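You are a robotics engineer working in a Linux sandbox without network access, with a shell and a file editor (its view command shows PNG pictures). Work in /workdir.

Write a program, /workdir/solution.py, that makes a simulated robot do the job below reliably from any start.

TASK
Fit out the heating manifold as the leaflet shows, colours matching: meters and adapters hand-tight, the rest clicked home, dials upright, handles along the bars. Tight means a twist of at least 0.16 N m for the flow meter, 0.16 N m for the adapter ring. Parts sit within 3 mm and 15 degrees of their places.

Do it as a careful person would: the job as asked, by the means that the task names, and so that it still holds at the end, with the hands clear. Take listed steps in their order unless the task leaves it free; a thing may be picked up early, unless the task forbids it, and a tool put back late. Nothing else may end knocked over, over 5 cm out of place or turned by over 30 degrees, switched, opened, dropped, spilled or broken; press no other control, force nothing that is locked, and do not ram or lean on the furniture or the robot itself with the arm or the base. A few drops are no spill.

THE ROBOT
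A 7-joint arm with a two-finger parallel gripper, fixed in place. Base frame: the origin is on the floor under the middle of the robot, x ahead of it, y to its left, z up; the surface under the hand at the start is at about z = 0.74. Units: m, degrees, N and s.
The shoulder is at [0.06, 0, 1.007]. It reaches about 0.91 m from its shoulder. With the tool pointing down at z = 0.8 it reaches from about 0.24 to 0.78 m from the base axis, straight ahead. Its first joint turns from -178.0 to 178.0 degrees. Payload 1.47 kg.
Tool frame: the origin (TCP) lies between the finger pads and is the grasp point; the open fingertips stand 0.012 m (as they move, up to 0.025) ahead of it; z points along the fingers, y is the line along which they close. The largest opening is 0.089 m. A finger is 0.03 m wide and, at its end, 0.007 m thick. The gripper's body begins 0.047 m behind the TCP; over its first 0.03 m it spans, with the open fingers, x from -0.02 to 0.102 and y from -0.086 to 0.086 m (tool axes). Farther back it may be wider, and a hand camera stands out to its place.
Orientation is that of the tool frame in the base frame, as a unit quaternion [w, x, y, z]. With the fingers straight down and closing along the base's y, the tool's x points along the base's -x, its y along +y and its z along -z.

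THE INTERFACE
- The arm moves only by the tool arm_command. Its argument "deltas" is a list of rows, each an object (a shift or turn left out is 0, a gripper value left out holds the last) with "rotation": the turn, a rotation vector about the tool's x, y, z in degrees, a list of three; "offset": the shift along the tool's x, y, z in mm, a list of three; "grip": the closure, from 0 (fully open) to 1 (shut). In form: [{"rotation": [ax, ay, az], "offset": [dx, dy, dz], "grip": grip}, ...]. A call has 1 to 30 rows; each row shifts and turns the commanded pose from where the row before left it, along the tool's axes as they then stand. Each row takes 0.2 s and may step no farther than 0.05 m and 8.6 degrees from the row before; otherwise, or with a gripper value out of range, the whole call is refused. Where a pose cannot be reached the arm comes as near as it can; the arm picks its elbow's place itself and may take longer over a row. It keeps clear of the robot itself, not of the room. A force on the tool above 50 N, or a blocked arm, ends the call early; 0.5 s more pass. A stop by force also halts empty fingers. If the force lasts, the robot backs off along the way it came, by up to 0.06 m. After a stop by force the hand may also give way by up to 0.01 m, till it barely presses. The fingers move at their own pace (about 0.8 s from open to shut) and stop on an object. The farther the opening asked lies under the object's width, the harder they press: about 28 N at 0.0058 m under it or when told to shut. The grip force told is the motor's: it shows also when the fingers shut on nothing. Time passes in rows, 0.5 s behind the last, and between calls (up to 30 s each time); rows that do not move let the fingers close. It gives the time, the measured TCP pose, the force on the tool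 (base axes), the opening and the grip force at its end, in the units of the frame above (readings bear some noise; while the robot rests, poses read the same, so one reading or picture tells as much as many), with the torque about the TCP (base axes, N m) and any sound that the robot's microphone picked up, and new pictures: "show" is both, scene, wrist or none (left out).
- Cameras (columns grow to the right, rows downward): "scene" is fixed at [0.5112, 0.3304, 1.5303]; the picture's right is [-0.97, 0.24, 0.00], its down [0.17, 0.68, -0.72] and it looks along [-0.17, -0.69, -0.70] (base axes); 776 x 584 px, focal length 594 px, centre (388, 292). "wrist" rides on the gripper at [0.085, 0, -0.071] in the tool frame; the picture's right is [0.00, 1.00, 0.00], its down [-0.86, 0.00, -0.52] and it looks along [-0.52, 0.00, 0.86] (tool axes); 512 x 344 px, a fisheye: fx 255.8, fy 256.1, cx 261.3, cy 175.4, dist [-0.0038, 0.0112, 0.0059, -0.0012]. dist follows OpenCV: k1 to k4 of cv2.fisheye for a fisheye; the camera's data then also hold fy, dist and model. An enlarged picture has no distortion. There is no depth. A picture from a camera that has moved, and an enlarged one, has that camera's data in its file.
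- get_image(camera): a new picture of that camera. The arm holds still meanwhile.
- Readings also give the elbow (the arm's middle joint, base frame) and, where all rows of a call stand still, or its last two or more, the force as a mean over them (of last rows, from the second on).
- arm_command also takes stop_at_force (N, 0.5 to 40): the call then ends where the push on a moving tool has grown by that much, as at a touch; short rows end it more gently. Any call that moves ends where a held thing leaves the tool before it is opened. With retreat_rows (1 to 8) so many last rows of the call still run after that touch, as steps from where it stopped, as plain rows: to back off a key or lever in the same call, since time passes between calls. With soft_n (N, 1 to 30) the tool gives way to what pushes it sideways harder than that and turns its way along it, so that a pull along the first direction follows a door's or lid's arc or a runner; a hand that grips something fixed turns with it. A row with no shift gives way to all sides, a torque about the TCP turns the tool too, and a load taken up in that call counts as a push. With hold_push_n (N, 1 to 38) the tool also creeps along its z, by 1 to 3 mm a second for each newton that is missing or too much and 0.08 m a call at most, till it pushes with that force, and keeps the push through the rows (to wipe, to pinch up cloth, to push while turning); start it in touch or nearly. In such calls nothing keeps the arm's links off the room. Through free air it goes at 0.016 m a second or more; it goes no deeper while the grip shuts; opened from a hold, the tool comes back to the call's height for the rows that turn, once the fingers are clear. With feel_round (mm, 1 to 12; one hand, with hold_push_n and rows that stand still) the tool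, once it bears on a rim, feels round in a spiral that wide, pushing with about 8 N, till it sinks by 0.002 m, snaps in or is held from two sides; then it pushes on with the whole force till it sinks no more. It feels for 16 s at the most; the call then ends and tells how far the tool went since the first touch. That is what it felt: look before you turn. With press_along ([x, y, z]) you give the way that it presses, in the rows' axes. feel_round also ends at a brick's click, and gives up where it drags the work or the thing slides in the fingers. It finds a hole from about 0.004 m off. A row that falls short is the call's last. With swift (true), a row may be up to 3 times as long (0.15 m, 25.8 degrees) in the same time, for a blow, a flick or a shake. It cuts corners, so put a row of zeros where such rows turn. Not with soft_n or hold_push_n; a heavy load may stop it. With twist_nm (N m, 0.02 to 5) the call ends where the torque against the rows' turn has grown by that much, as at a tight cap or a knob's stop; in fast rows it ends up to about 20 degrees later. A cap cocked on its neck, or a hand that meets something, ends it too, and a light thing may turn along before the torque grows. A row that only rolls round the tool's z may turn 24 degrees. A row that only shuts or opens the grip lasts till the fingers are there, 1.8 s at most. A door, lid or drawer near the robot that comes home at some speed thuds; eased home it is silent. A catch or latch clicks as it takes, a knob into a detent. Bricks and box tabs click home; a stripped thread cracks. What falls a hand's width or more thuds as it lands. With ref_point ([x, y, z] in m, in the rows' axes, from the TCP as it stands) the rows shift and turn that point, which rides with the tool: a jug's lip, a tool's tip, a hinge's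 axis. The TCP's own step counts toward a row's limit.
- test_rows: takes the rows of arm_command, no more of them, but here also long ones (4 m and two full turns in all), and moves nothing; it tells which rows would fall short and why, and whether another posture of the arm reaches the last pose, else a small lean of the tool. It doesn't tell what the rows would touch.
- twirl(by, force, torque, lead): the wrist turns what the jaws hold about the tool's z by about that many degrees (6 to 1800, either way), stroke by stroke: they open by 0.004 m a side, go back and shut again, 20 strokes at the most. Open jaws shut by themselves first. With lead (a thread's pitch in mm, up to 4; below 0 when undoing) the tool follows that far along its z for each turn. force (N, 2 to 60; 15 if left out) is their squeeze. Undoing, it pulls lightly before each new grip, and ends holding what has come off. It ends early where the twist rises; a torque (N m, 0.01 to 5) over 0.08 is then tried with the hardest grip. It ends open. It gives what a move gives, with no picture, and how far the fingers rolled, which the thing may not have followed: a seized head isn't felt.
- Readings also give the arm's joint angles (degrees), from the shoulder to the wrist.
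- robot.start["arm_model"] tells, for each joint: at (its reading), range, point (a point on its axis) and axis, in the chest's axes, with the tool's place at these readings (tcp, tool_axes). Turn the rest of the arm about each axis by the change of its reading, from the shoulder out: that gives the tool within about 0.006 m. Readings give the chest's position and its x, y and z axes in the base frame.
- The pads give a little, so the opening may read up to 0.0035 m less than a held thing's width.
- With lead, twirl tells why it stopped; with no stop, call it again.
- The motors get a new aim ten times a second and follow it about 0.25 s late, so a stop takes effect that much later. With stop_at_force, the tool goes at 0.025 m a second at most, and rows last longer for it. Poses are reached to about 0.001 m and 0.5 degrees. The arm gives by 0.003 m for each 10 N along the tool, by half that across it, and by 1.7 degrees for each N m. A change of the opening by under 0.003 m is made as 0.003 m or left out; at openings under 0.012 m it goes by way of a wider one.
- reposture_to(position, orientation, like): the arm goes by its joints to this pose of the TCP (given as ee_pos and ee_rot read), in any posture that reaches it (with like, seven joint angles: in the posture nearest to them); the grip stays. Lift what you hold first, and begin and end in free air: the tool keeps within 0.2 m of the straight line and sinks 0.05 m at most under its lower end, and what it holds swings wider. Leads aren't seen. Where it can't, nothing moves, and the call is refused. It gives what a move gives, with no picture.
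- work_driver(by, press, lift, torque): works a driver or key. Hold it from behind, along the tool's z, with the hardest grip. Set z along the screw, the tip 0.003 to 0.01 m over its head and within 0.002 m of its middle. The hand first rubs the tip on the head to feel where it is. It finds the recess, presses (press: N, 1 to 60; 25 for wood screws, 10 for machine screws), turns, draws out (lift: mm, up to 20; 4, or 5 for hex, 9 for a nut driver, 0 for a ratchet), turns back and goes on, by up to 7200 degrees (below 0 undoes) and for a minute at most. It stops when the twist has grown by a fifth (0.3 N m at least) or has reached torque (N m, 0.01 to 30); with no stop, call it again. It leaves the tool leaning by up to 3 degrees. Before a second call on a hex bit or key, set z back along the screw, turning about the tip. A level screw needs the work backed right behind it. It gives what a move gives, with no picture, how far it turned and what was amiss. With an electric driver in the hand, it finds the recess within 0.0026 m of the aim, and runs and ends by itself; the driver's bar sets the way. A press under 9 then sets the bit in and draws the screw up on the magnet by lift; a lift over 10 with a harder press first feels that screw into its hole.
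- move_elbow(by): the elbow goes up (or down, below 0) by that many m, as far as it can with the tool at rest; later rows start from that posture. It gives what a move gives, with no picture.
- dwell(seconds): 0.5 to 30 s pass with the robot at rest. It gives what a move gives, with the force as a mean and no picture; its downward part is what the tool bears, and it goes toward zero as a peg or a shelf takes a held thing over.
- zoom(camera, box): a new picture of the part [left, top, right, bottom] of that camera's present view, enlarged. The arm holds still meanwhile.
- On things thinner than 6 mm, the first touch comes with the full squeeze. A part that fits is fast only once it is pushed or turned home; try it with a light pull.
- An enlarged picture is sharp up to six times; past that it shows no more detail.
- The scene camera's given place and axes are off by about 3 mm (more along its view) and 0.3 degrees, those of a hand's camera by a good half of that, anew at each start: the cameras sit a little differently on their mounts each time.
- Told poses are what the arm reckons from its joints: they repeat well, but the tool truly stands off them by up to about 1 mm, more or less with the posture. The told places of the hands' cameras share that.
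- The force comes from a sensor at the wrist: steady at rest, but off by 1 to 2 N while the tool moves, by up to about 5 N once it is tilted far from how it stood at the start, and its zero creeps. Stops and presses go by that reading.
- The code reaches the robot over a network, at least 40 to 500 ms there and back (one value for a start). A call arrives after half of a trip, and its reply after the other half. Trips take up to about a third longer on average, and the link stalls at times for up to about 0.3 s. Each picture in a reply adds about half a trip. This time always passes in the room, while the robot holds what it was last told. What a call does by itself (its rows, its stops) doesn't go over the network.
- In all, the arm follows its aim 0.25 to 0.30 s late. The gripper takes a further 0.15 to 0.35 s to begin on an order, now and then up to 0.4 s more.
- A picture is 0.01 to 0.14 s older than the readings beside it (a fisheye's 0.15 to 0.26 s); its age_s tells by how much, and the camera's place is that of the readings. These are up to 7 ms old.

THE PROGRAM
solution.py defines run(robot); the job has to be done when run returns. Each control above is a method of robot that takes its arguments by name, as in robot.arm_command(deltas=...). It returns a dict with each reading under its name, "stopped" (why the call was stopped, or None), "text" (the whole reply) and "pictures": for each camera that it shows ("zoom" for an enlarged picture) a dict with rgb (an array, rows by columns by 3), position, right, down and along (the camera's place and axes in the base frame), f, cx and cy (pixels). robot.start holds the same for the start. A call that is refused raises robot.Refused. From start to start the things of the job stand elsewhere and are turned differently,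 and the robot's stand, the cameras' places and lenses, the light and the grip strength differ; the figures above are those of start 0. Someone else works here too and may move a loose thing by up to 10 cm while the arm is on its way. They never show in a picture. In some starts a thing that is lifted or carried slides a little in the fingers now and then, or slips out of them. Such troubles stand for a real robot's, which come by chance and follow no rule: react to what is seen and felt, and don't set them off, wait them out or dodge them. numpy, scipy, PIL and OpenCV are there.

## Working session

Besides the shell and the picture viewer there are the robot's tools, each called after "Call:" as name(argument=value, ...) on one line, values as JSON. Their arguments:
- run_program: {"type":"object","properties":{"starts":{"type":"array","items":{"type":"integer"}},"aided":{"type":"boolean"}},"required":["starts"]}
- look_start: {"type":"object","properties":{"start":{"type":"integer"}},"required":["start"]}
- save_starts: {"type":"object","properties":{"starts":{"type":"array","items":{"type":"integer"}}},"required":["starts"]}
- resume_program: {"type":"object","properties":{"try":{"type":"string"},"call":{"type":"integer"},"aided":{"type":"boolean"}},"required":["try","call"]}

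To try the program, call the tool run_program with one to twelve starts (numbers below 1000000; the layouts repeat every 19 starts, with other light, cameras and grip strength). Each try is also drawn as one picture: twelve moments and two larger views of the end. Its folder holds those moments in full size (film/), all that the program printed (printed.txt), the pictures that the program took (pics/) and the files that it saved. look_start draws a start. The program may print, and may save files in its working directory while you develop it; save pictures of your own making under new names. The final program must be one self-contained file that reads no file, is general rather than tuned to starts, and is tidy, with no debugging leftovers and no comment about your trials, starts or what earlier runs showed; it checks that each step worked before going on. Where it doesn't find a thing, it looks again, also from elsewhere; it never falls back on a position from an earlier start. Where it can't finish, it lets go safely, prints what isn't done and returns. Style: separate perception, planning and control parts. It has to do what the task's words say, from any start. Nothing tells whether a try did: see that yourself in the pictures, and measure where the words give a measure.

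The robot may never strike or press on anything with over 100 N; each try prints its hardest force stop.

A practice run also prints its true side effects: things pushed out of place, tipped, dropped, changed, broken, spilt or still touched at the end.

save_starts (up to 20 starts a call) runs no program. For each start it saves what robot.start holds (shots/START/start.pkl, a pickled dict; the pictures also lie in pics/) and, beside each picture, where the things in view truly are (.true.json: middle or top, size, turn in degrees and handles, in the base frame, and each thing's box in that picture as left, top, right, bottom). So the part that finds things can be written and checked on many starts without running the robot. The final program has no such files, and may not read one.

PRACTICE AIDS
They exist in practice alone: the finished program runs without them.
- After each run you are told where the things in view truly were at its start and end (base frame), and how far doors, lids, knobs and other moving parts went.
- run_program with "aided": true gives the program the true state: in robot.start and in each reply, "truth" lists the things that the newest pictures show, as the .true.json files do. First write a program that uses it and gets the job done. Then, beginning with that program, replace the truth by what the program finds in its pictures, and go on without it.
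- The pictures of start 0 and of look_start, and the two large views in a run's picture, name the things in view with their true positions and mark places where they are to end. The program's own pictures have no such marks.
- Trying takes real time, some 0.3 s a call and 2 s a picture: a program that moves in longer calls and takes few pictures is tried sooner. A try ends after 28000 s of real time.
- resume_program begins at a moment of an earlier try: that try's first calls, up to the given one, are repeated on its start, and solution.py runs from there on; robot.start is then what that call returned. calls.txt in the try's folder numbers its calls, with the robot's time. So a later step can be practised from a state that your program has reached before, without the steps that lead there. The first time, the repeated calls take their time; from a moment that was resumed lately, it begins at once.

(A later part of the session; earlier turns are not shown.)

```bash
cd /workdir; sed -n 283,308p src/c_perception.py; cat src/d_planning.py | head -c 29000
```

```text
    return order if sum(shares[colour][i] > 0.4 for i, colour in enumerate(order)) >= 2 else None


def edge_match(view, shape, poses):
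    """For poses near the first, how well the shape's edges fall on edges of the same direction."""
    points, directions = shape.edges(mapped(inv(poses[0]), view.eye))
    shown = np.flatnonzero(view.shows(mapped(poses[0], points)))
    shown = shown[::len(shown) // 150 + 1]
    if len(shown) < 10:
        return np.zeros(len(poses))
    points, directions = points[shown], directions[shown]
    x, y = unit(view.project(mapped(poses[0], points + 0.05 * directions)) - view.project(mapped(poses[0], points))).T
    scale = view.focal[0] / norm(poses[0, :3, 3] - view.eye)
    xx, xy, yy = np.moveaxis(view.sample(view.slopes(scale), view.project(mapped(poses, points))), -1, 0)
    strength = np.sqrt(np.maximum((xx - yy) * (y * y - x * x) - 4 * xy * x * y, 0))
    return (strength / (strength + 0.15)).mean(1)


def refined(view, part, pivot, spread, gates=(0.7, 0.5, 0.4, 0.4)):
    """The part moved, in the frame `pivot`, so that its edges fit the view."""
    back = inv(view.pose)
    steps, found = fit_edges([view], part.kind.shape, lambda steps, _: back @ nudged(part.pose, steps, pivot), spread, gates)
    return Part(part.kind, nudged(part.pose, steps, pivot), found)


def with_dial_read(view, part):
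# =============================================================================
# Planning
# =============================================================================

def hand_pose(heading, tilt):
    """The tool pointing down with its x at that heading, its fingers then swung toward it."""
    return turn(z=heading) @ turn(x=180) @ turn(y=tilt)


def heading_of(tool):
    return bearing(tool[..., :3, 1]) + 90


def alike(pose, poses, within):
    """Which poses lie within that many millimetres and degrees of the one."""
    steps = steps_of(inv(pose) @ poses)
    return (norm(steps[..., :3], axis=-1) < within) & (norm(steps[..., 3:], axis=-1) < within)


@lru_cache(maxsize=None)
def hand_points(*openings):
    """Points on the hand, in the tool's frame, with the fingers at each of these openings."""
    fingers = [block.surface(4 if block.half[2] == 20 else 8) for opening in openings for block in finger_blocks(opening)]
    return np.concatenate(fingers + [block.grown(1).surface(12) for block in HAND_BODY] + [block.grown(4).surface(9) for block in HAND_CAMERA])


@lru_cache(maxsize=None)
def hand_extremes(opening):
    return extremes(hand_points(opening))


class Kinematics:
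    """The arm's joints, and the postures in which it is to work."""
    LOWEST = np.array([-170, -70, -45, 29, -115, -60, -166])
    HIGHEST = np.array([170, 110, 45, 148, 115, 140, 166])
    EASE = np.array([1, 1, 0.08, 1, 1, 1, 1])

    def __init__(self, start):
        model, chest = start["arm_model"], np.eye(4)
        chest[:3, :3] = np.transpose(start["chest axes"])
        chest[:3, 3] = 1000 * np.array(start["chest position"])
        self.rest = np.array(model["at"])
        self.points = mapped(chest, 1000 * np.array(model["point"]))
        self.axes = unit(np.array(model["axis"]) @ chest[:3, :3].T)
        self.tool = chest @ motion(np.append(1000 * np.array(model["tcp"]), Rotation.from_matrix(
            np.transpose(model["tool_axes"])).as_rotvec(degrees=True)))
        self.shoulder = self.points[0]

    def forward(self, joints):
        """For rows of joint angles: the tool's poses, and the joints' places and axes."""
        frame = np.tile(np.eye(4), (len(joints), 1, 1))
        points, axes = [], []
        for point, axis, angles in zip(self.points, self.axes, (joints - self.rest).T):
            points.append(mapped(frame, point))
            axes.append(frame[:, :3, :3] @ axis)
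            joint = motion(np.outer(angles, np.append(np.zeros(3), axis)))
            joint[:, :3, 3] = point - joint[:, :3, :3] @ point
            frame = frame @ joint
        return frame @ self.tool, np.stack(points, 1), np.stack(axes, 1)

    def solve(self, tools):
        """Joint angles for the tool's poses, and whether they reach them."""
        azimuth = bearing(tools[:, :3, 3] - self.shoulder)
        joints = np.tile([0.0, 15, 0, 75, 0, 60, 0], (len(tools), 1))
        joints[:, 0], joints[:, 6] = azimuth, wrap(azimuth - heading_of(tools))
        for _ in range(24):
            joints = np.clip(joints, self.LOWEST, self.HIGHEST)
            reached, points, axes = self.forward(joints)
            askew = np.degrees(np.cross(reached[:, :3, :3], tools[:, :3, :3], axis=1).sum(2) / 2)
            misses = np.concatenate([tools[:, :3, 3] - reached[:, :3, 3], 5 * askew], 1)
            if np.abs(misses).max() < 0.05:
                break
            effects = np.concatenate([np.radians(np.cross(axes, reached[:, None, :3, 3] - points)), 5 * axes], 2)
            eased = effects * self.EASE[:, None]
            step = (eased @ np.linalg.solve(effects.swapaxes(1, 2) @ eased + 0.02 * np.eye(6), misses[..., None]))[..., 0]
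            joints += step / np.maximum(1, np.abs(step).max(1, keepdims=True) / 20)
        return np.clip(joints, self.LOWEST, self.HIGHEST), norm(misses, axis=1) < 1

    def underside(self, joints):
        """Points under the wrist and the forearm."""
        _, points, axes = self.forward(joints)
        centres = points[:, 5, None] - axes[:, 4, None] * np.arange(0, 300, 50)[:, None]
        ball = 58 * unit(grid(np.linspace(-1, 1, 5), np.linspace(-1, 1, 5), [-0.5]))
        return (centres[:, :, None] + ball).reshape(len(joints), -1, 3)


class Relief:
    """A map, to the millimetre, of how high things stand on the table."""
    SIZE, CORNER = (1100, 1600), (800, 500)

    def __init__(self, manifold, blocks):
        self.to_map = shift(*self.CORNER) @ inv(manifold)
        self.heights = np.zeros(self.SIZE, np.uint16)
        self.widened = {}
        for block in sorted(blocks, key=lambda block: block.top):
            corners = mapped(turn(z=np.arange(0, 360, 15)), [1, 0, 0]) if block.round else grid([-1, 1], [-1, 1], [0])[[0, 1, 3, 2]]
            outline = mapped(self.to_map @ block.pose, corners * block.half)[:, :2]
            cv2.fillConvexPoly(self.heights, np.round(16 * outline).astype(np.int32), int(np.ceil(block.top - TABLE)), shift=4)

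    def read(self, image, points):
        cells = np.round(mapped(self.to_map, points.reshape(-1, 3))).astype(int)
        return image[np.clip(cells[:, 1], 0, self.SIZE[0] - 1), np.clip(cells[:, 0], 0, self.SIZE[1] - 1)].reshape(points.shape[:-1])

    def lift(self, points, margin):
        """How far each set of points would have to rise to keep that margin from all things."""
        if margin not in self.widened:
            wide = cv2.dilate(self.heights, cv2.getStructuringElement(cv2.MORPH_ELLIPSE, (2 * margin + 1,) * 2))
            self.widened[margin] = np.where(wide > 0, wide + margin, 0).astype(np.uint16)
        return (TABLE + self.read(self.widened[margin], points) - points[..., 2]).max(-1)

    def free_radius(self, points):
        return self.read(cv2.distanceTransform((self.heights == 0).astype(np.uint8), cv2.DIST_L2, 3), points)


@dataclass
class Grasp:
    """The tool's pose at a part, and how the part then lies between the fingers."""
    tool: np.ndarray
    carried: Part
    hold: Hold
    opening: float
    cost: float
    lean: float = None  # the lean at which the part is to be set down, unless it goes to its seat

    @property
    def square(self):
        """Whether the part lies along the tool, and deep enough between the fingers to be fitted."""
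        depth = finger_reach(self.hold.width) - mapped(self.carried.pose, self.hold.point)[2]
        return lean_of(self.carried.pose) > 176 and 1 < depth < self.hold.dip + 4


class Planner:
    """Chooses grasps, places on the table, viewpoints and routes."""
    HOVER, CARRY = 80.0, 28.0  # how high over the table the empty hand and a carried part are kept
    TILTS = np.arange(-44, 65, 4.0)
    CRAMP = {9: 0.0, 5: 0.7, 3: 2.0, 2: 4.5, 1: 8.0, 0: 16.0}  # what it costs to have only that margin
    EXTRA_MOVE = 4.0

    def __init__(self, kinematics, bench):
        self.kinematics, self.bench = kinematics, bench
        self.joints = np.zeros(7)
        self.shunned, self.favoured = [], None

    @contextlib.contextmanager
    def trying(self, pose):
        """Shuns a pose from now on if what is done with it fails."""
        try:
            yield
        except Setback:
            self.shunned.append(pose)
            raise

    def relief(self, without=(), more=()):
        """The heights of all things on the bench, without some loose parts or seats and with more seats filled."""
        seats = [seat for seat in self.bench.seats if seat.filled or seat in more]
        parts = [part for part in self.bench.loose if part not in without]
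        parts += [Part(seat.kind, seat.pose(self.bench.manifold)) for seat in seats if seat not in without]
        return Relief(self.bench.manifold, self.bench.fixtures() + [block for part in parts for block in part.obstacles()])

    def cramp(self, relief, points):
        """The cost of how near each set of points comes to things."""
        costs = np.full(len(points), np.inf)
        left = np.flatnonzero(relief.lift(points, 0) <= 0)
        for margin, cost in self.CRAMP.items():
            clear = relief.lift(points[left], margin) <= 0
            costs[left[clear]] = cost
            left = left[~clear]
        return costs

    def strain(self, relief, tools, rises=(0, 55, 110)):
        """The cost of the arm's posture at each pose, which it must be able to rise from smoothly."""
        joints, reached = self.kinematics.solve(np.concatenate([shift(z=rise) @ tools for rise in rises]))
        joints = joints.reshape(len(rises), len(tools), -1)
        reached = reached.reshape(len(rises), -1).all(0) & (joints[..., 3].max(0) < Kinematics.HIGHEST[3] - 3)
        reached &= (np.abs(np.diff(joints, axis=0)) < 35).all((0, 2))
        joints = joints[0]
        reached &= relief.lift(self.kinematics.underside(joints), 9) <= 0
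        elbow, forearm, wrist, roll = joints[:, 3], np.abs(joints[:, 4]), joints[:, 5], np.abs(joints[:, 6])
        costs = (0.002 * np.abs(joints - self.joints).max(1) + ramp(elbow, 125, 146) + ramp(elbow, 50, 30) + ramp(roll, 135, 166)
                 + ramp(forearm, 50, 115) + 2 * ramp(wrist, 25, 0) * ramp(forearm, 10, 50))
        for shunned in self.shunned:
            costs += 3 * alike(shunned, tools, 25)
        return np.where(reached, costs, np.inf)

    def assess(self, relief, tools, openings, costs, part=None):
        """Adds the costs of the hand's room and of the arm's posture, as far as a pose may still be the best."""
        points = hand_points(*openings)
        shut, spread = (fingers[fingers[:, 2] > -50][::2] for fingers in map(hand_points, sorted(openings)))
        order = np.argsort(costs)[:np.isfinite(costs).sum()]
        totals = np.full(len(tools), np.inf)
        for batch in np.array_split(order, len(order) // 150 + 1):
            if not len(batch) or costs[batch[0]] > totals.min():
                break
            sums = costs[batch] + self.cramp(relief, mapped(tools[batch], points))
            for block, (fingers, room) in itertools.product(part.kind.hull if part else (), ((spread, 1.5), (shut, -3.5))):
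                sums[block.at(part.pose).distance(mapped(tools[batch], fingers)).min(1) < room] = np.inf
            fine = np.isfinite(sums)
            if fine.any():
                totals[batch[fine]] = sums[fine] + self.strain(relief, tools[batch[fine]])
        return totals

    @staticmethod
    def headings(part, hold):
        """The tool's headings at which the fingers close as the hold asks."""
        axis = part.pose[:3, {"x": 0, "y": 1}.get(hold.closing, 2)]
        if hold.closing == "across":
            return np.arange(0, 360, 10.0) if abs(axis[2]) > 0.97 else bearing(axis) + np.array([0, 180])
        return bearing(axis) + np.array([-90, 90]) if abs(axis[2]) < 0.35 else np.zeros(0)

    @staticmethod
    def stances(kind, carried, width, lean):
        """For parts held so: the tool's best tilt for setting them down at that lean, and its cost."""
        tilts = np.arange(-50, 65.0)
        ups = hand_pose(0, tilts)[:, 2, :3].T
        room = (hand_extremes(width) @ ups).min(0) - (mapped(carried, kind.extremes) @ ups).min(1)
        miss = np.abs(np.degrees(np.arccos(np.clip(carried[:, :3, 2] @ ups, -1, 1))) - lean) / (kind.wobble if lean == 0 else 12)
        if kind.shape.blocks:
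            miss += np.degrees(np.abs(carried[:, :3, 0] @ ups)) / 8
        costs = 2 * miss ** 2 + 30 * np.maximum(miss - 1, 0) + 3 * np.maximum(1.5 - room, 0) + (tilts / 50) ** 4
        return tilts[costs.argmin(1)], costs.min(1)

    def pinches(self, part, hold, tilts, lean=None):
        """The tool's poses for taking a part by that hold off a bare table, and their costs.

        With `lean`, it has to be possible to set the part down so."""
        headings = self.headings(part, hold)
        slides = [0] if len(tilts) == 1 else [-11, -6, 0, 6, 11] if len(headings) > 2 else [-11, -8, -4, 0, 4, 8, 11]
        if not len(headings):
            return np.zeros((0, 4, 4)), np.zeros(0)
        heading, tilt, slide, dip = grid(headings, tilts, slides, np.unique(np.minimum([3.5, 5.5, 7.5, 20], hold.dip))).T
        tools = moved_to(hand_pose(heading, tilt), mapped(part.pose, hold.point)) @ shift(x=slide, z=dip - finger_reach(hold.width))
        costs = hold.cost + 0.012 * slide ** 2 + 7 * (1 / dip - 1 / hold.dip) + (tilt / 50) ** 2
        fine = mapped(tools, hand_extremes(hold.width))[..., 2].min(-1) > TABLE + 1.5
        tools, costs = tools[fine], costs[fine]
        if lean is not None and abs(lean - lean_of(part.pose)) > 20:
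            costs += self.stances(part.kind, inv(tools) @ part.pose, hold.width, lean)[1]
        return tools[costs < 15], costs[costs < 15]

    def best_grasp(self, part, relief, hold, tools, costs):
        """The best of these pinches among the things round the part; its cost is infinite if none will do."""
        eyes = (shift(z=self.HOVER) @ tools @ LENS)[:, None, :3, 3]
        costs = costs + 3 * (relief.lift(part.middle + (eyes - part.middle) * np.linspace(0.1, 1, 40)[:, None], 3) > 0)
        if self.favoured is not None:
            costs -= 1.5 * alike(self.favoured, tools, 9)
        options = []
        for gap, cost in ((8, 0), (5, 0.8), (3, 2.5)):
            opening = min(hold.width + 2 * gap, WIDEST)
            totals = self.assess(relief, tools, (hold.width, opening), costs + cost, part)
            best = totals.argmin()
            options.append(Grasp(tools[best], Part(part.kind, inv(tools[best]) @ part.pose), hold, opening, totals[best]))
            if totals[best] < costs.min() + cost + 1.5:
                break
        return min(options, key=lambda grasp: grasp.cost)

    def seat_costs(self, seat):
        """For the tool's headings at a seat, in steps of 5 degrees on the manifold: the cost of working there."""
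        hold = seat.kind.holds[0]
        tools = seat.pose(self.bench.manifold, seat.home + hold.tcp_height) @ hand_pose(np.arange(0, 360, 5), 0)
        relief = self.relief([seat, seat.on])
        points = hand_points(hold.width, hold.width + 8)
        points = np.where(points[:, 2:] > 15, points - 4 * UP, points)[np.hypot(points[:, 0], points[:, 1]) > 16]
        return self.cramp(relief, mapped(tools, points)) + self.strain(relief, tools)

    def seat_heading(self, seat, costs, carried):
        """For parts held so: the tool's best heading on the manifold for fitting them, and its cost."""
        if not seat.kind.facings:
            return np.full(len(carried), 5.0 * costs.argmin()), np.full(len(carried), costs.min())
        headings = np.array(seat.kind.facings) - bearing((hand_pose(0, 0) @ carried)[:, :3, 0])[:, None]
        options = costs[np.round(headings / 5).astype(int) % 72]
        return headings[np.arange(len(carried)), options.argmin(1)], options.min(1)

    def sweep(self, seat):
        """The headings on the manifold between which the tool can turn a part on its seat, the greater first."""
        costs = self.seat_costs(seat)
        ahead = bearing(seat.pose(self.bench.manifold)[:3, 3] - self.kinematics.shoulder) - bearing(self.bench.manifold[:3, 0])
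        headings = 5 * np.round(ahead / 5) + np.arange(-150, 151, 5)
        runs = [list(run) for free, run in itertools.groupby(headings, lambda heading: costs[int(heading / 5) % 72] < 4) if free]
        if not runs:
            raise Setback("there is no room to turn it")
        run = max(runs, key=len)
        return run[-1], run[0]

    def fitting_heading(self, seat, carried):
        """The tool's heading on the manifold at which to bring a part held so onto its seat."""
        if seat.screwed:
            return self.sweep(seat)[0]
        (heading,), (cost,) = self.seat_heading(seat, self.seat_costs(seat), carried.pose[None])
        if not np.isfinite(cost):
            raise Setback("there is no room for the hand at the seat")
        return heading

    def retaking_heading(self, seat, part):
        """The tool's heading on the manifold at which to take hold of a part that stands on its seat."""
        if seat.screwed:
            return self.sweep(seat)[0]
        headings = self.headings(part, seat.kind.holds[0]) - bearing(self.bench.manifold[:3, 0])
        return headings[self.seat_costs(seat)[np.round(headings / 5).astype(int) % 72].argmin()]

    def move_for(self, part, seat, relief=None, forward_only=False):
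        """The grasp that best brings the part nearer to being fitted, or None.

        It is taken to its seat, or set down more upright, or just shifted to an easier place."""
        kind, now = part.kind, lean_of(part.pose)
        relief = relief or self.relief([part])
        ways = []
        if now < 8:
            tools, costs = self.pinches(part, kind.holds[0], [0])
            at_seat = self.seat_costs(seat)
            if len(tools):
                ways.append((kind.holds[0], None, tools, costs + self.seat_heading(seat, at_seat, inv(tools) @ part.pose)[1] - at_seat.min()))

        def add_ways(lean, further):
            for hold in kind.holds:
                tools, costs = self.pinches(part, hold, self.TILTS, lean)
                if len(tools):
                    ways.append((hold, lean, tools, costs + further + self.EXTRA_MOVE))

        def best_of(ways, best):
            for hold, lean, tools, costs in sorted(ways, key=lambda way: way[3].min()):
                if costs.min() + 0.5 < (best.cost if best else np.inf):
                    grasp = self.best_grasp(part, relief, hold, tools, costs)
                    if grasp.cost < (best.cost if best else np.inf):
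                        best, grasp.lean = grasp, lean
            return best

        for lean in kind.rests:
            if lean < now - 30 or lean == 0 and now >= 8:
                add_ways(lean, 8 * (lean > 0))
        best = best_of(ways, None)
        ideal = min((costs.min() for *_, costs in ways), default=10)
        if not forward_only and (best is None or best.cost > ideal + self.EXTRA_MOVE):
            ways = []
            add_ways(min(kind.rests, key=lambda lean: abs(lean - now)), ideal)
            best = best_of(ways, best)
        return best

    def effort(self, part, without=(), more=()):
        """The cost of a part's next move on the bench as `relief` changes it."""
        grasp = self.move_for(part, self.bench.seat_for(part.kind), self.relief([part, *without], more))
        return grasp.cost if grasp else 100.0

    def next_part(self, seat):
        """The loose part to be fetched for a seat."""
        def cost(part):
            failures = sum(norm(pose[:2, 3] - part.middle[:2]) < 40 for pose in self.shunned)
            way = norm(part.middle - seat.pose(self.bench.manifold)[:3, 3])
            return way / 300 + (not part.upright) + 2 * failures + 3 * ramp(part.match, 0.42, 0.3)

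        return min(self.bench.of_kind(seat.kind), key=cost)

    def hindrance(self, part):
        """A loose part that is worth moving to get at this one, or None."""
        near = [other for other in self.bench.loose if other is not part and norm(other.middle - part.middle) < 170]
        effort = self.effort(part) if near else 0
        if effort < 14 or self.effort(part, near) > effort - 8:
            return None
        costs = [self.effort(part, [other]) + self.effort(other) + norm(other.middle - part.middle) / 20 for other in near]
        return near[np.argmin(costs)]

    def to_be_shut_in(self, seat):
        """A loose part for this seat that will be much harder to grasp when the seats before it are filled, or None."""
        earlier = self.bench.seats[:self.bench.seats.index(seat)]
        for part in self.bench.of_kind(seat.kind):
            if min(norm((part.middle - other.pose(self.bench.manifold)[:3, 3])[:2]) for other in earlier or [seat]) < 190:
                others = [other for other in self.bench.loose if other is not part]
                later = self.effort(part, others, earlier)
                if later > 12 and later > self.effort(part, others) + 5:
                    return part
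        return None

    def hover(self, tool, opening):
        """A pose over this one at which the fingers can stand that wide."""
        return shift(z=max(self.HOVER, self.relief().lift(mapped(tool, hand_points(opening)), 15))) @ tool

    def attainable(self, carried, width, lean):
        """That lean if a part held so can be set down at it, or else the one at which it best can."""
        return min(carried.kind.rests, key=lambda rest: self.stances(carried.kind, carried.pose[None], width, rest)[1][0] + 15 * (rest != lean))

    def hazard(self, points):
        """How readily a part that falls at each point ends over the edge, among the pipes or out of reach."""
        level = mapped(inv(self.bench.manifold), points) * [1, 1, 0]
        reach = norm((points - self.kinematics.shoulder)[:, :2], axis=1)
        return 2.5 * ramp(BENCH.distance(level), -170, -60) + 2 * ramp(WOODWORK[0].distance(level), 40, 0) + 2 * ramp(reach, 640, 760)

    def spots(self, relief, near):
        """Open places on the table well within reach, the best first, with their costs."""
        spots = mapped(self.bench.manifold, grid(np.arange(-520, 480, 15), np.arange(-255, 100, 15), [0]))
        reach, free = norm((spots - self.kinematics.shoulder)[:, :2], axis=1), relief.free_radius(spots)
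        costs = 4 * ramp(free, 95, 40) + norm((spots - near)[:, :2], axis=1) / 250 + ramp(np.abs(reach - 470), 60, 160) + self.hazard(spots)
        costs[(free < 42) | (reach < 330) | (reach > 640)] = np.inf
        chosen = []
        while len(chosen) < 12 and np.isfinite(costs.min()):
            chosen.append((spots[costs.argmin()], costs.min()))
            costs[norm(spots - chosen[-1][0], axis=1) < 55] = np.inf
        return chosen

    def lowered(self, carried, width, lean, heading, spot):
        """The tool's poses at which a held part touches the table over a spot at that lean."""
        tilt = self.stances(carried.kind, carried.pose[None], width, lean)[0][0]
        tools = hand_pose(heading, tilt)
        points = np.concatenate([mapped(carried.pose, carried.kind.extremes), hand_extremes(width)])
        lowest = mapped(hand_pose(0, tilt), points)[:, 2].min()
        return moved_to(tools, (spot - mapped(tools, carried.middle)) * [1, 1, 0] + UP * (TABLE - lowest))

    def placing(self, carried, width, lean, seat, near):
        """The tool's pose for setting a held part down where it can best be taken further."""
        relief = self.relief()
        spots = self.spots(relief, near)
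        if not spots:
            raise Setback("there is no room on the table")
        headings = np.arange(0, 360, 15.0)
        tools = np.concatenate([self.lowered(carried, width, lean, headings, spot) for spot, _ in spots])
        costs = self.assess(relief, shift(z=1) @ tools, (width, min(width + 16, WIDEST)), np.repeat([cost for _, cost in spots], len(headings)))
        best = (np.inf, None)
        for index in np.argsort(costs)[:min(30, np.isfinite(costs).sum())]:
            if costs[index] + (self.EXTRA_MOVE + 3.5) * (lean > 0) + 1.5 > best[0]:
                break
            placed = Part(carried.kind, tools[index] @ carried.pose)
            placed.pose = came_to_rest(placed, lean)
            onward = self.move_for(placed, seat, relief, forward_only=True)
            best = min(best, (costs[index] + (onward.cost if onward else 50), tools[index]), key=lambda option: option[0])
        if best[1] is None:
            raise Setback("no place on the table can be reached")
        return best[1]

    def viewpoint(self, target, height, tilts=(21, 35, 50), offsets=(0, 70, 140, 220)):
        """A pose of the tool from which the hand camera looks down on a point."""
        inward = unit((self.kinematics.shoulder - target) * [1, 1, 0])
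        rows = grid(bearing(-inward) + np.arange(-90, 91, 30), tilts, offsets)
        cameras = moved_to(hand_pose(rows[:, 0], rows[:, 1]) @ LENS, target + UP * height + rows[:, 2:] * inward)
        tools = cameras @ inv(LENS)
        seen = mapped(inv(cameras), target)
        relief = self.relief()
        costs = (rows[:, 2] / 60 + np.abs(rows[:, 0] - bearing(-inward)) / 90 + norm(unit(seen)[:, :2] - [0, -0.17], axis=1) * 4
                 + self.strain(relief, tools, [0]) + np.where(relief.lift(mapped(tools, hand_points(WIDEST)), 15) > 0, np.inf, 0))
        if not np.isfinite(costs.min()):
            raise Setback("the place cannot be looked at")
        return tools[costs.argmin()]

    @staticmethod
    def raised(relief, poses, points, floor, slope):
        """The poses at the least heights that keep their points clear, with no steeper slopes between them."""
        points = mapped(poses, points)
        needed = poses[:, 2, 3] + np.maximum(relief.lift(points, 15), TABLE + floor - points[..., 2].min(1))
        needed[[0, -1]] = np.maximum(needed[[0, -1]], poses[[0, -1], 2, 3])
        way = np.append(0, np.cumsum(norm(np.diff(points[:, ::20, :2], axis=0), axis=2).max(1)))
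        heights = (needed - slope * np.maximum(np.abs(way[:, None] - way) - 15, 0)).max(1)
        return shift(z=heights - poses[:, 2, 3]) @ poses

    def risk(self, poses, carried):
        """The harm to be feared from a part's falling somewhere on the way."""
        places = mapped(poses, carried.middle)
        lengths = norm(steps_of(inv(poses[:-1]) @ poses[1:]) * [1, 1, 1, 2, 2, 2], axis=1)
        return lengths @ ((0.5 + self.hazard(places)) * (40 + places[:, 2] - TABLE))[1:]

    def passable(self, poses):
        joints, reached = self.kinematics.solve(poses[::5])
        return reached.all() and np.abs(np.diff(joints, axis=0)).max() < 40

    def route(self, start, goal, points, carried=None):
        """Poses that lead from straight above the start to straight above the goal and keep the tool's points clear.

        A part is carried low, and the way on which its fall would do the least harm."""
        target, reached = self.kinematics.solve(goal[None])
        if not reached[0]:
            raise Setback("the place is out of reach")
        shares = np.linspace(0, 1, 121)[:, None]
        joints = self.joints + shares * (target - self.joints)
        arc = self.kinematics.forward(joints)[0]
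        points = np.concatenate([np.tile(points, (len(arc), 1, 1)), mapped(inv(arc), self.kinematics.underside(joints))], 1)
        arc = arc @ motion((1 - shares) * steps_of(inv(arc[0]) @ start) + shares * steps_of(inv(arc[-1]) @ goal))
        chord = (goal - start)[:3, 3]
        bows = [moved_to(arc, start[:3, 3] + shares * (chord + (1 - shares) * bow * np.cross(UP, chord))) for bow in (0, 0.6, -0.6, 1.2, -1.2)]
        relief = self.relief()
        ways = (self.raised(relief, way, points, *((self.CARRY, 1) if carried else (self.HOVER, 0.3))) for way in [arc] + bows)
        if carried:
            ways = sorted(ways, key=lambda way: self.risk(way, carried))
        return next(filter(self.passable, ways), self.raised(relief, arc, points, self.HOVER, 0.3))

    def swing_room(self, joints, points):
        """How far the tool has to rise before the arm can go to these joint angles."""
        poses = self.kinematics.forward(np.linspace(self.joints, joints, 15))[0]
        return self.relief().lift(mapped(poses, points), 15).max() + 12


def came_to_rest(part, lean):
    """The pose that a part takes on the table when it is let go near that lean."""
    pose = nudged(part.pose, [0, 0, 0, 0, lean - lean_of(part.pose), 0], part.pivot())
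    return shift(z=TABLE - mapped(pose, part.kind.outline)[:, 2].min()) @ pose
```

```bash
cd /workdir; cat src/e_control.py; head -c 22000 src/f_job.py
```

```text
# =============================================================================
# Control
# =============================================================================

class Arm:
    """The arm and the gripper, commanded by poses."""
    STRIDE, CARRYING, SWING, ROLL = 40.0, 20.0, 8.0, 22.0  # the greatest steps of a row
    PAUSE = [np.zeros(6)]

    def __init__(self, robot):
        self.robot = robot
        self.clicks, self.zero = 0, 0.0
        self.note(robot.start)

    def note(self, reply):
        self.pose = shift(*1000 * np.array(reply["ee_pos"]))
        self.pose[:3, :3] = Rotation.from_quat(np.roll(reply["ee_rot"], -1)).as_matrix()
        self.joints = np.array(reply["joint angles"])
        self.opening = 1000 * reply["width"]
        self.twist = reply["moment"][2] - self.zero
        self.clicks += any(sound in str(reply.get("heard")) for sound in ("snap", "click"))

    def tare(self):
        """Takes the present twist for none."""
        self.zero += self.twist

    def command(self, steps, opening=None, **options):
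        """Runs steps given in the tool's frame, and returns what stopped them, if anything did."""
        for first in range(0, len(steps), 30):
            rows = [{"offset": step[:3], "rotation": step[3:]} for step in np.array(steps[first:first + 30], float).tolist()]
            if opening is not None:
                rows[0]["grip"] = float(np.clip(1 - opening / WIDEST, 0, 1))
            try:
                reply = self.robot.arm_command(deltas=rows, **options)
            except self.robot.Refused as refusal:
                raise Setback(f"a move was refused ({refusal})") from refusal
            self.note(reply)
            if reply["stopped"]:
                return reply["stopped"].split(";")[0]
            if first + 30 < len(steps) and any("out of reach" in key for key in reply):
                return "the arm fell short"
        return None

    def steps_between(self, start, goal, stride=STRIDE):
        """Equal steps along the straight way between two poses."""
        way = steps_of(inv(start) @ goal)
        count = int(np.ceil(max(norm(way[:3]) / stride, norm(way[3:]) / self.SWING, 1e-6)))
        poses = start @ motion(np.linspace(0, 1, count + 1)[:, None] * way)
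        return list(steps_of(inv(poses[:-1]) @ poses[1:]))

    def move(self, steps, opening=None):
        """Runs steps through free air and lets the arm come to rest."""
        stop = self.command(steps + self.PAUSE, opening)
        if stop:
            raise Setback(stop)

    def slide(self, goal, stride=CARRYING):
        self.move(self.steps_between(self.pose, goal, stride))

    def follow(self, route, opening=None, stride=STRIDE):
        """Goes along closely spaced poses in as few steps as keep to them."""
        steps, last = [], self.pose
        for pose, following in zip(route, route[1:]):
            way = steps_of(inv(last) @ following)
            if norm(way[:3]) > stride or norm(way[3:]) > self.SWING:
                steps, last = steps + self.steps_between(last, pose, stride), pose
        self.move(steps + self.steps_between(last, route[-1], stride), opening)

    def touch(self, goal, stride, force):
        """Moves toward the goal till the tool meets something, and returns whether it did."""
        return bool(self.command(self.steps_between(self.pose, goal, stride), stop_at_force=force))

    def grip(self, opening):
        self.command(self.PAUSE, opening)

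    def press(self, force):
        """Pushes along the tool for a second and gives way to the sides."""
        self.command(self.PAUSE * 5, hold_push_n=force, soft_n=3)

    def feel_round(self):
        """Bears on a rim and searches round it for the hole."""
        self.command(self.PAUSE * 5, hold_push_n=8, feel_round=3)
        self.press(1)

    def roll(self, angle, lead=0.0, swing=ROLL, **options):
        """Turns about the tool's axis, clockwise from above, and returns whether that was stopped."""
        count = int(np.ceil(abs(angle) / swing))
        return bool(self.command([np.array([0, 0, lead / 360, 0, 0, 1]) * angle / count] * count + self.PAUSE, **options))

    def reposture(self, pose, joints):
        """Goes to a pose by the joints, if the robot sees a way."""
        quaternion = np.roll(Rotation.from_matrix(pose[:3, :3]).as_quat(), 1)
        with contextlib.suppress(self.robot.Refused):
            self.note(self.robot.reposture_to(position=(pose[:3, 3] / 1000).tolist(), orientation=quaternion.tolist(), like=joints.tolist()))


class Cameras:
    """Takes pictures with the fixed camera and with the one on the gripper."""

    def __init__(self, robot, arm):
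        self.robot, self.arm = robot, arm
        self.fisheye = View(robot.start["pictures"]["wrist"])
        self.mount, self.grey = np.eye(4), None

    def scene(self):
        return View(self.robot.get_image(camera="scene")["pictures"]["scene"])

    def from_hand(self, picture, screens):
        hand = [block.at(self.arm.pose) for block in finger_blocks(self.arm.opening) + HAND_BODY[:1]]
        return View(picture, self.mount, self.grey, hand + list(screens))

    def whole(self):
        return self.from_hand(self.robot.get_image(camera="wrist")["pictures"]["wrist"], ())

    def zoom(self, target, size, screens=()):
        """An enlarged picture of a square, of that many of the hand camera's pixels, round a point."""
        middle = self.fisheye.pixels(mapped(inv(self.arm.pose @ LENS @ self.mount), target))
        middle = np.clip(middle, size / 2, np.array(self.fisheye.rgb.shape[1::-1]) - size / 2)
        box = np.concatenate([middle - size / 2, middle + size / 2]).astype(int).tolist()
        return self.from_hand(self.robot.zoom(camera="wrist", box=box)["pictures"]["zoom"], screens)


# =============================================================================
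# The job
# =============================================================================

class Scout:
    """Gets about over the bench and looks at it."""
    # Places on the manifold to look down on, and from how high: the whole bench, then its nooks.
    OVERVIEW = [(0, 100, 420), (-340, 90, 420), (-340, -120, 420), (0, -130, 420), (340, -120, 420), (340, 90, 420)]
    NOOKS = [(-110, 0, 330), (60, 0, 330), (170, 160, 350), (-170, 160, 350), (-480, 170, 350), (-500, -150, 350),
             (-170, -210, 350), (170, -210, 350), (460, -190, 350), (460, 170, 350)]

    def __init__(self, robot):
        self.arm = Arm(robot)
        self.cameras = Cameras(robot, self.arm)
        self.bench = Bench()
        self.planner = Planner(Kinematics(robot.start), self.bench)
        self.held = None
        self.searches = 0

    def rise(self, height):
        self.arm.slide(shift(z=height) @ self.arm.pose)

    def go(self, goal, opening=None):
        """Moves over all things to a pose in free air."""
        carried = self.held and self.held.carried
        points = hand_points(*{round(self.arm.opening), round(opening or self.arm.opening)})
        if carried:
            points = np.concatenate([points, mapped(carried.pose, carried.kind.outline)])
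        self.planner.joints = self.arm.joints
        route = self.planner.route(self.arm.pose, goal, points, carried)
        if not alike(route[0], self.arm.pose, 2):
            self.arm.slide(route[0])
        self.arm.follow(route, opening, Arm.CARRYING if carried else Arm.STRIDE)
        arrived = alike(route[-1], self.arm.pose, 8)
        self.unwind(points)
        if not arrived:
            raise Setback("the arm does not get there")
        self.arm.slide(goal)
        self.planner.joints = self.arm.joints
        self.check_grip()

    def unwind(self, points):
        """Brings the elbow back over the arm if it has wandered to a side."""
        self.planner.joints = self.arm.joints
        (joints,), (reached,) = self.planner.kinematics.solve(self.arm.pose[None])
        if reached and np.abs(joints - self.arm.joints).max() > (55 if self.held else 28):
            lift = self.planner.swing_room(joints, points)
            if lift > 0:
                self.rise(lift)
            self.arm.reposture(self.arm.pose, joints)

    def check_grip(self):
        if self.held and self.arm.opening < self.held.hold.width - 5:
            raise Setback(f"the {self.held.carried.kind.name} slipped out of the fingers")

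    def screens(self):
        """What hides the bench from the hand camera, loose parts and the hand aside."""
        held = self.held.carried.kind.hull if self.held else []
        return self.bench.screens() + [block.at(self.arm.pose @ self.held.carried.pose) for block in held]

    def look_down(self, place, height):
        """A view from that high over a place on the table."""
        place = np.append(place[:2], TABLE)
        self.go(self.planner.viewpoint(place, height), WIDEST)
        return self.cameras.zoom(place, 256, self.screens())

    def measure_manifold(self, rough):
        """Measures its pose and the hand camera's mount from close by."""
        self.bench.place_manifold(rough)
        views = []
        for x, y, heading in ((-20, 0, 180), (-90, 0, 180), (0, -10, 90), (70, 0, 0), (-10, 10, -45)):
            with contextlib.suppress(Setback):
                self.go(rough @ shift(x, y, 195) @ hand_pose(heading, 0), WIDEST)
                views.append(self.cameras.zoom(mapped(rough, [x - 20 * np.cos(np.radians(heading)), 0, 80]), 256))
        if len(views) < 3:
            raise Setback("the manifold cannot be looked at")
        manifold, mount, found = calibrate(views, rough)
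        if found < 0.6:
            raise Setback("the manifold is not where it seemed to be")
        self.bench.place_manifold(manifold)
        self.cameras.mount = mount

    def find_manifold(self):
        """Looks for it with the fixed camera, and again with the arm swung out of the way."""
        for side in (40, -40, 80, -80):
            rough, fit = spot_manifold(self.cameras.scene())
            if fit > 0.3:
                with contextlib.suppress(Setback):
                    return self.measure_manifold(rough)
            self.rise(TABLE + 380 - self.arm.pose[2, 3])
            self.arm.follow(turn(z=np.linspace(0, side, 60)) @ self.arm.pose)
        raise Setback("the manifold is not to be seen")

    def read_leaflet(self):
        """The actuators' colours from the valve end on."""
        for height, offset in ((310, 180), (360, 140), (270, 220), (400, 220)):
            with contextlib.suppress(Setback):
                plan = mapped(self.bench.leaflet, PLAN_PANEL.pose[:3, 3])
                self.go(self.planner.viewpoint(plan, height, (35, 50, 65), [offset]), WIDEST)
                leaflet = find_leaflet(self.cameras.whole(), self.bench.manifold)
                if leaflet is not None:
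                    self.bench.leaflet = leaflet
                    order = read_actuator_order(self.cameras.zoom(mapped(leaflet, PLAN_PANEL.pose[:3, 3]), 200), leaflet)
                    if order:
                        return order
        raise Setback("the leaflet cannot be read")

    def survey(self):
        """Finds the loose parts."""
        views = []
        for x, y, height in self.OVERVIEW:
            with contextlib.suppress(Setback):
                views.append(self.look_down(mapped(self.bench.manifold, [x, y, 0]), height))
        if not views:
            raise Setback("the bench cannot be looked at")
        self.cameras.grey = np.median([view.grey for view in views], 0)
        for view in views:
            view.grey = self.cameras.grey
            self.bench.take_in(view)
        self.search(KINDS, [(mapped(self.bench.manifold, [x, y, 0]), height) for x, y, height in self.NOOKS])

    def search(self, kinds, places):
        """Looks down on one place after the other till no part of these kinds is missing."""
        for place, height in places:
            if all(self.bench.missing(kind) <= 0 for kind in kinds):
                return
            self.scan(place, height)

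    def scan(self, place, height=330):
        with contextlib.suppress(Setback):
            self.bench.take_in(self.look_down(place, height))

    def search_round(self, place, kind):
        """Looks farther and farther from a place, each time from new points, as long as such a part is missing."""
        self.searches += 1
        aside = mapped(turn(z=137 * self.searches), [40, 0, 0])
        places = [(mapped(self.bench.manifold, aside + [x, y, 0]), height) for x, y, height in self.OVERVIEW + self.NOOKS]
        self.search([kind], sorted(places, key=lambda entry: norm((entry[0] - place)[:2]) - entry[1]))

    def sight(self, part):
        """The part as it shows now, from here or else from higher up."""
        for look in (lambda: self.cameras.zoom(part.middle, 280, self.screens()), lambda: self.look_down(part.middle, 330)):
            seen = [other for other in self.bench.take_in(look()) if other.kind is part.kind]
            seen = min(seen, key=lambda other: norm(other.middle - part.middle), default=None)
            if seen and norm(seen.middle - part.middle) < 25:
                return seen
        self.bench.forget(part)
        raise Setback(f"the {part.kind.name} is not where it was")

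    def look_at_held(self, locate=as_slid):
        """Measures how the part lies between the fingers, and returns whether that is news."""
        tool, carried = self.arm.pose, self.held.carried
        part = Part(carried.kind, tool @ carried.pose)
        view = self.cameras.zoom(part.middle, 190)
        seen = locate(view, part, moved_to(tool, mapped(part.pose, self.held.hold.point)))
        self.held.carried = Part(carried.kind, inv(tool) @ with_dial_read(view, seen or part).pose)
        return seen is not None


class Handler(Scout):
    """Picks loose parts up, sets them down and stands them up."""

    def take(self, part, seat):
        """Picks a part up for its next move toward the seat."""
        for looks in range(6):
            grasp = self.planner.move_for(part, seat)
            if grasp is None:
                self.planner.shunned.append(part.pose)
                raise Setback(f"there is no way to grasp the {part.kind.name}")
            if looks == 5 or looks and alike(self.planner.favoured, grasp.tool, 15):
                break
            with self.planner.trying(grasp.tool):
                self.go(self.planner.hover(grasp.tool, WIDEST), WIDEST)
            self.planner.favoured = grasp.tool
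            part = self.sight(part)
        self.planner.favoured = None
        with self.planner.trying(grasp.tool):
            self.go(self.planner.hover(grasp.tool, grasp.opening), grasp.opening)
            if self.arm.touch(grasp.tool, 4, 5) and not alike(grasp.tool, self.arm.pose, 2):
                raise Setback(f"the hand met something on its way down to the {part.kind.name}")
            self.arm.grip(0)
            self.bench.forget(part)
            if abs(self.arm.opening - grasp.hold.width + 1) > 4:
                self.arm.grip(grasp.opening)
                raise Setback(f"the fingers did not close on the {part.kind.name}")
        grasp.carried = Part(part.kind, inv(self.arm.pose) @ part.pose)
        grasp.carried.pose[1, 3] -= mapped(grasp.carried.pose, grasp.hold.point)[1]
        self.held = grasp
        self.look_at_held(as_pinched)

    def release(self, gap):
        self.arm.grip(min(self.held.hold.width + 2 * gap, WIDEST))
        self.held = None

    def set_down(self, seat, near=None):
        """Puts the held part on the table, upright if it can, and returns it."""
        held, width = self.held, self.held.hold.width
        for _ in range(3):
            lean = self.planner.attainable(held.carried, width, held.lean or 0)
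            tool = self.planner.placing(held.carried, width, lean, seat, self.arm.pose[:3, 3] if near is None else near)
            spot = mapped(tool, held.carried.middle)
            with self.planner.trying(tool):
                self.go(shift(z=Planner.CARRY + 3) @ tool)
            if not self.look_at_held():
                break
        tool = self.planner.lowered(held.carried, width, lean, heading_of(tool), spot)
        self.arm.slide(shift(z=Planner.CARRY) @ tool)
        if self.arm.touch(shift(z=4) @ tool, 4, 5) and not alike(tool, self.arm.pose, 9):
            self.planner.shunned.append(tool)
            raise Setback("something is in the way on the table")
        self.arm.touch(shift(z=-18) @ tool, 0.8, 2.5)
        self.check_grip()
        part = Part(held.carried.kind, came_to_rest(Part(held.carried.kind, self.arm.pose @ held.carried.pose), lean), 0.6)
        self.release(8)
        self.bench.loose.append(part)
        self.rise(30)
        return part

    def let_go(self):
        """Gets the hand clear and empty; what it still holds is put on the table."""
        for _ in range(3):
            try:
                stuck = self.arm.touch(shift(z=30) @ self.arm.pose, 4, 12)
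                if self.arm.opening < 4:
                    self.held = None
                if self.held and stuck:
                    self.release(4)
                    self.rise(40)
                if self.held and self.arm.opening < self.held.hold.width - 5:
                    self.held.hold = replace(self.held.hold, width=round(self.arm.opening))
                    self.held.carried.pose = shift(z=18) @ self.held.carried.pose
                if self.held:
                    self.set_down(self.bench.seat_for(self.held.carried.kind))
                return
            except Setback as setback:
                print(f"Putting the part down: {setback}; trying again")
        if self.held:
            self.arm.touch(shift(z=TABLE - self.arm.pose[2, 3]) @ self.arm.pose, 2, 4)
            self.release(6)
            self.arm.touch(shift(z=60) @ self.arm.pose, 4, 12)

    def make_room(self, part):
        """Moves loose parts aside that hinder grasping this one."""
        for _ in range(3):
            other = self.planner.hindrance(part)
            if other is None:
                return
            self.take(other, self.bench.seat_for(other.kind))
            self.set_down(self.bench.seat_for(other.kind), part.middle + 300 * unit(other.middle - part.middle))
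            part = min(self.bench.of_kind(part.kind) or [part], key=lambda known: norm(known.middle - part.middle))

    def fetch(self, seat):
        """Gets a part for the seat into the hand, upright and held from above."""
        if not self.bench.of_kind(seat.kind):
            self.search_round(seat.pose(self.bench.manifold)[:3, 3], seat.kind)
        if not self.bench.of_kind(seat.kind):
            raise Missing(f"no {seat.kind.name} is to be seen")
        self.make_room(self.planner.next_part(seat))
        part = self.planner.next_part(seat)
        for _ in range(6):
            self.take(part, seat)
            if self.held.lean is None:
                return
            part = self.set_down(seat)
        raise Setback(f"the {seat.kind.name} does not come to stand")


class Fitter(Handler):
    """Fits the parts one by one."""
    TIGHT = 0.24
    ATTEMPTS = 8

    def tool_at(self, seat, heading, height):
        """The tool's pose at which the held part stands upright on the seat's axis at that height."""
        carried = self.held.carried.pose
        return seat.pose(self.bench.manifold, height) @ turn(z=heading + bearing((hand_pose(0, 0) @ carried)[:3, 0])) @ inv(carried)

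    def held_height(self):
        return (inv(self.bench.manifold) @ self.arm.pose @ self.held.carried.pose)[2, 3]

    def insert(self, seat):
        """Brings the held part onto its seat."""
        self.go(self.tool_at(seat, self.planner.fitting_heading(seat, self.held.carried), seat.mouth + 36))
        self.look_at_held()
        if not self.held.square:
            raise Setback(f"the {seat.kind.name} has slid in the fingers")
        mouth = seat.pose(self.bench.manifold, BAR_TOP[seat.y] + 10)[:3, 3]
        self.bench.manifold = refit_manifold(self.cameras.zoom(mouth, 200, self.screens()[len(PIPEWORK):]), self.bench.measured)
        heading = self.planner.fitting_heading(seat, self.held.carried)
        self.arm.slide(self.tool_at(seat, heading, seat.mouth + 30))
        if self.arm.touch(self.tool_at(seat, heading, seat.mouth + 4), 4, 5):
            raise Setback("something is in the way over the seat")
        self.arm.touch(self.tool_at(seat, heading, seat.rest - 3), 1.5 if seat.mouth < seat.rest + 20 else 2.5, 3)
        if self.held_height() > seat.rest + 2:
            self.arm.feel_round()
        self.check_grip()
        if self.held_height() > seat.rest + 2.5:
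            raise Setback(f"the {seat.kind.name} does not go onto its seat")

    def at_seat(self, seat, heading, height):
        """The tool's pose for gripping the part that stands on the seat at that height."""
        return seat.pose(self.bench.manifold, height + seat.kind.holds[0].tcp_height) @ hand_pose(heading, 0)

    def regrip(self, seat, heading, height, facing=0.0):
        """Shuts the open fingers on the part that stands on the seat at that height."""
        hold, tool = seat.kind.holds[0], self.at_seat(seat, heading, height)
        self.arm.slide(tool, 10)
        self.arm.tare()
        self.arm.grip(0)
        part = seat.pose(self.bench.manifold, height) @ turn(z=facing)
        self.held = Grasp(tool, Part(seat.kind, inv(self.arm.pose) @ part), hold, hold.width + 7, 0)
        self.check_grip()

    def inspect(self, seat):
        """Looks at a seat from close by, and returns the part that stands on it, or None."""
        heading = 5 * self.planner.seat_costs(seat).argmin()
        self.go(self.planner.hover(self.at_seat(seat, heading, seat.mouth - 15), WIDEST), WIDEST)
        seat.filled = False
        view = self.cameras.zoom(seat.pose(self.bench.manifold, seat.rest + seat.kind.height / 2)[:3, 3], 190, self.screens())
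        part = find_seated(view, seat, self.bench.manifold)
        seat.filled = part is not None
        return part

    def retake(self, seat):
        """Takes hold of the part that was left on its seat."""
        part = self.inspect(seat)
        if part is None:
            raise Setback(f"the {seat.kind.name} is no longer on its seat")
        local = inv(self.bench.manifold) @ part.pose
        heading, opening = self.planner.retaking_heading(seat, part), seat.kind.holds[0].width + 9
        tool = self.at_seat(seat, heading, local[2, 3])
        self.go(self.planner.hover(tool, opening), opening)
        if self.arm.touch(tool, 4, 5) and not alike(tool, self.arm.pose, 2):
            raise Setback(f"the hand met something on its way down to the {seat.kind.name}")
        self.regrip(seat, heading, local[2, 3], bearing(local[:3, 0]))

    def true_up(self, seat):
        """Turns the held part on its seat till it faces as it should."""
        part = Part(seat.kind, self.arm.pose @ self.held.carried.pose)
        if seat.kind in THERMOMETERS.values():
            part = with_dial_read(self.cameras.zoom(part.middle, 190), part)
        askew = min(wrap(bearing((inv(self.bench.manifold) @ part.pose)[:3, 0]) - np.array(seat.kind.facings)), key=abs)
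        if abs(askew) > 20:
            raise Setback(f"the {seat.kind.name} is turned the wrong way")
        if abs(askew) > 3:
            self.arm.roll(askew, swing=4, twist_nm=0.1)

    def heading(self):
        return heading_of(inv(self.bench.manifold) @ self.arm.pose)

    def comes_off(self):
        """Tries the held part with a light pull."""
        return not self.arm.touch(shift(z=6) @ self.arm.pose, 0.4, 3)

    def push(self, seat, forces, clicks, sinking):
        """Pushes ever harder till the part clicks or the tool has sunk by that much."""
        floor = self.arm.pose[2, 3] - sinking - seat.rest + seat.home
        for force in forces:
            if self.arm.clicks == clicks and self.arm.pose[2, 3] > floor:
                self.arm.press(force)

    def click(self, seat, clicks):
        """Presses the part home: in the fingers, and if that is not enough with the fingertips on its top."""
        if seat.kind.facings:
            self.true_up(seat)
        self.push(seat, (10, 16, 22, 27, 32), clicks, 4)
        self.arm.press(1)
        self.release(4)
        if self.arm.clicks > clicks:
            return
        heading, kind = self.heading(), seat.kind
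        top = seat.pose(self.bench.manifold, seat.rest + kind.shoulder + finger_reach(kind.straddle)) @ hand_pose(heading, 0)
        self.rise(top[2, 3] + 12 - self.arm.pose[2, 3])
        self.arm.grip(kind.straddle)
        self.arm.slide(shift(z=9) @ top)
        self.arm.touch(shift(z=-12) @ top, 1, 4)
        self.push(seat, (20, 30, 38, 38), clicks, 6)
        if self.arm.clicks == clicks:
            self.arm.touch(shift(z=-5) @ self.arm.pose, 0.4, 8)
        self.arm.press(1)
        self.rise(15)
        if self.arm.clicks == clicks:
            self.arm.grip(kind.holds[0].width + 8)
            self.regrip(seat, heading, seat.rest)
            if self.comes_off():
                raise Setback(f"the {kind.name} does not click")
            self.release(4)

    def wind_back(self, seat, start, end, turned):
        """Lets go of the part, turns the hand from the `start` heading's side to `end`, and takes hold again."""
        self.release(3.5)
        self.arm.roll((self.heading() - start + 180) % 360 - 180 + start - end)
        self.regrip(seat, end, max(seat.rest - turned * THREAD_LEAD / 360, seat.home))

    def tighten(self):
        """Turns on in small steps as long as the twist rises, and returns whether the part got tight."""
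        twists = []
        while len(twists) < 14 and (len(twists) < 4 or twists[-1] > 0.1):
            self.arm.roll(3)
            twists.append(self.arm.twist)
            if twists[-1] > self.TIGHT:
                return True
        return np.mean(twists[-4:]) > 0.85 * self.TIGHT

    def screw(self, seat, turned):
        """Starts the thread under a light push, and turns the part in stroke by stroke; `turned` is how far it is in already."""
        first, last = self.planner.sweep(seat)
        middle, tight = (first + last) / 2, False

        def left():
            return wrap(self.heading() - middle) + middle - last

        before = left()
        poses = nudged(self.arm.pose, np.outer(np.linspace(0, -before, int(before / 8) + 2), np.eye(6)[5]), seat.pose(self.bench.manifold))
        stopped = self.arm.command(steps_of(inv(poses[:-1]) @ poses[1:]), hold_push_n=4, twist_nm=0.14)
        self.arm.press(1)
        while not tight and turned < 1.5 * THREAD_TURN:
            turned += before - left()
            self.wind_back(seat, middle, first, turned)
            before = left()
            tight = stopped and self.tighten()
            if not tight:
                swing = Arm.ROLL if turned + before < 0.9 * THREAD_TURN else 10
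                stopped = self.arm.roll(left(), THREAD_LEAD, swing, twist_nm=0.14)
        if tight and turned > 0.8 * THREAD_TURN:
            self.release(3.5)
            return
        for turned in np.arange(min(turned, THREAD_TURN), -120, last - first):
            self.wind_back(seat, middle, last, turned)
            self.arm.roll(last - first, THREAD_LEAD)
        if not self.comes_off():
            self.release(3.5)
        raise Setback(f"the {seat.kind.name} {'is cocked on its thread' if tight else 'does not get tight'}")

    def fit(self, seat):
        """Fits a part on the seat: the one that was left there, or else a loose one."""
        if seat.filled:
            self.retake(seat)
            seat.filled = not self.comes_off()
        else:
            self.fetch(seat)
      
```

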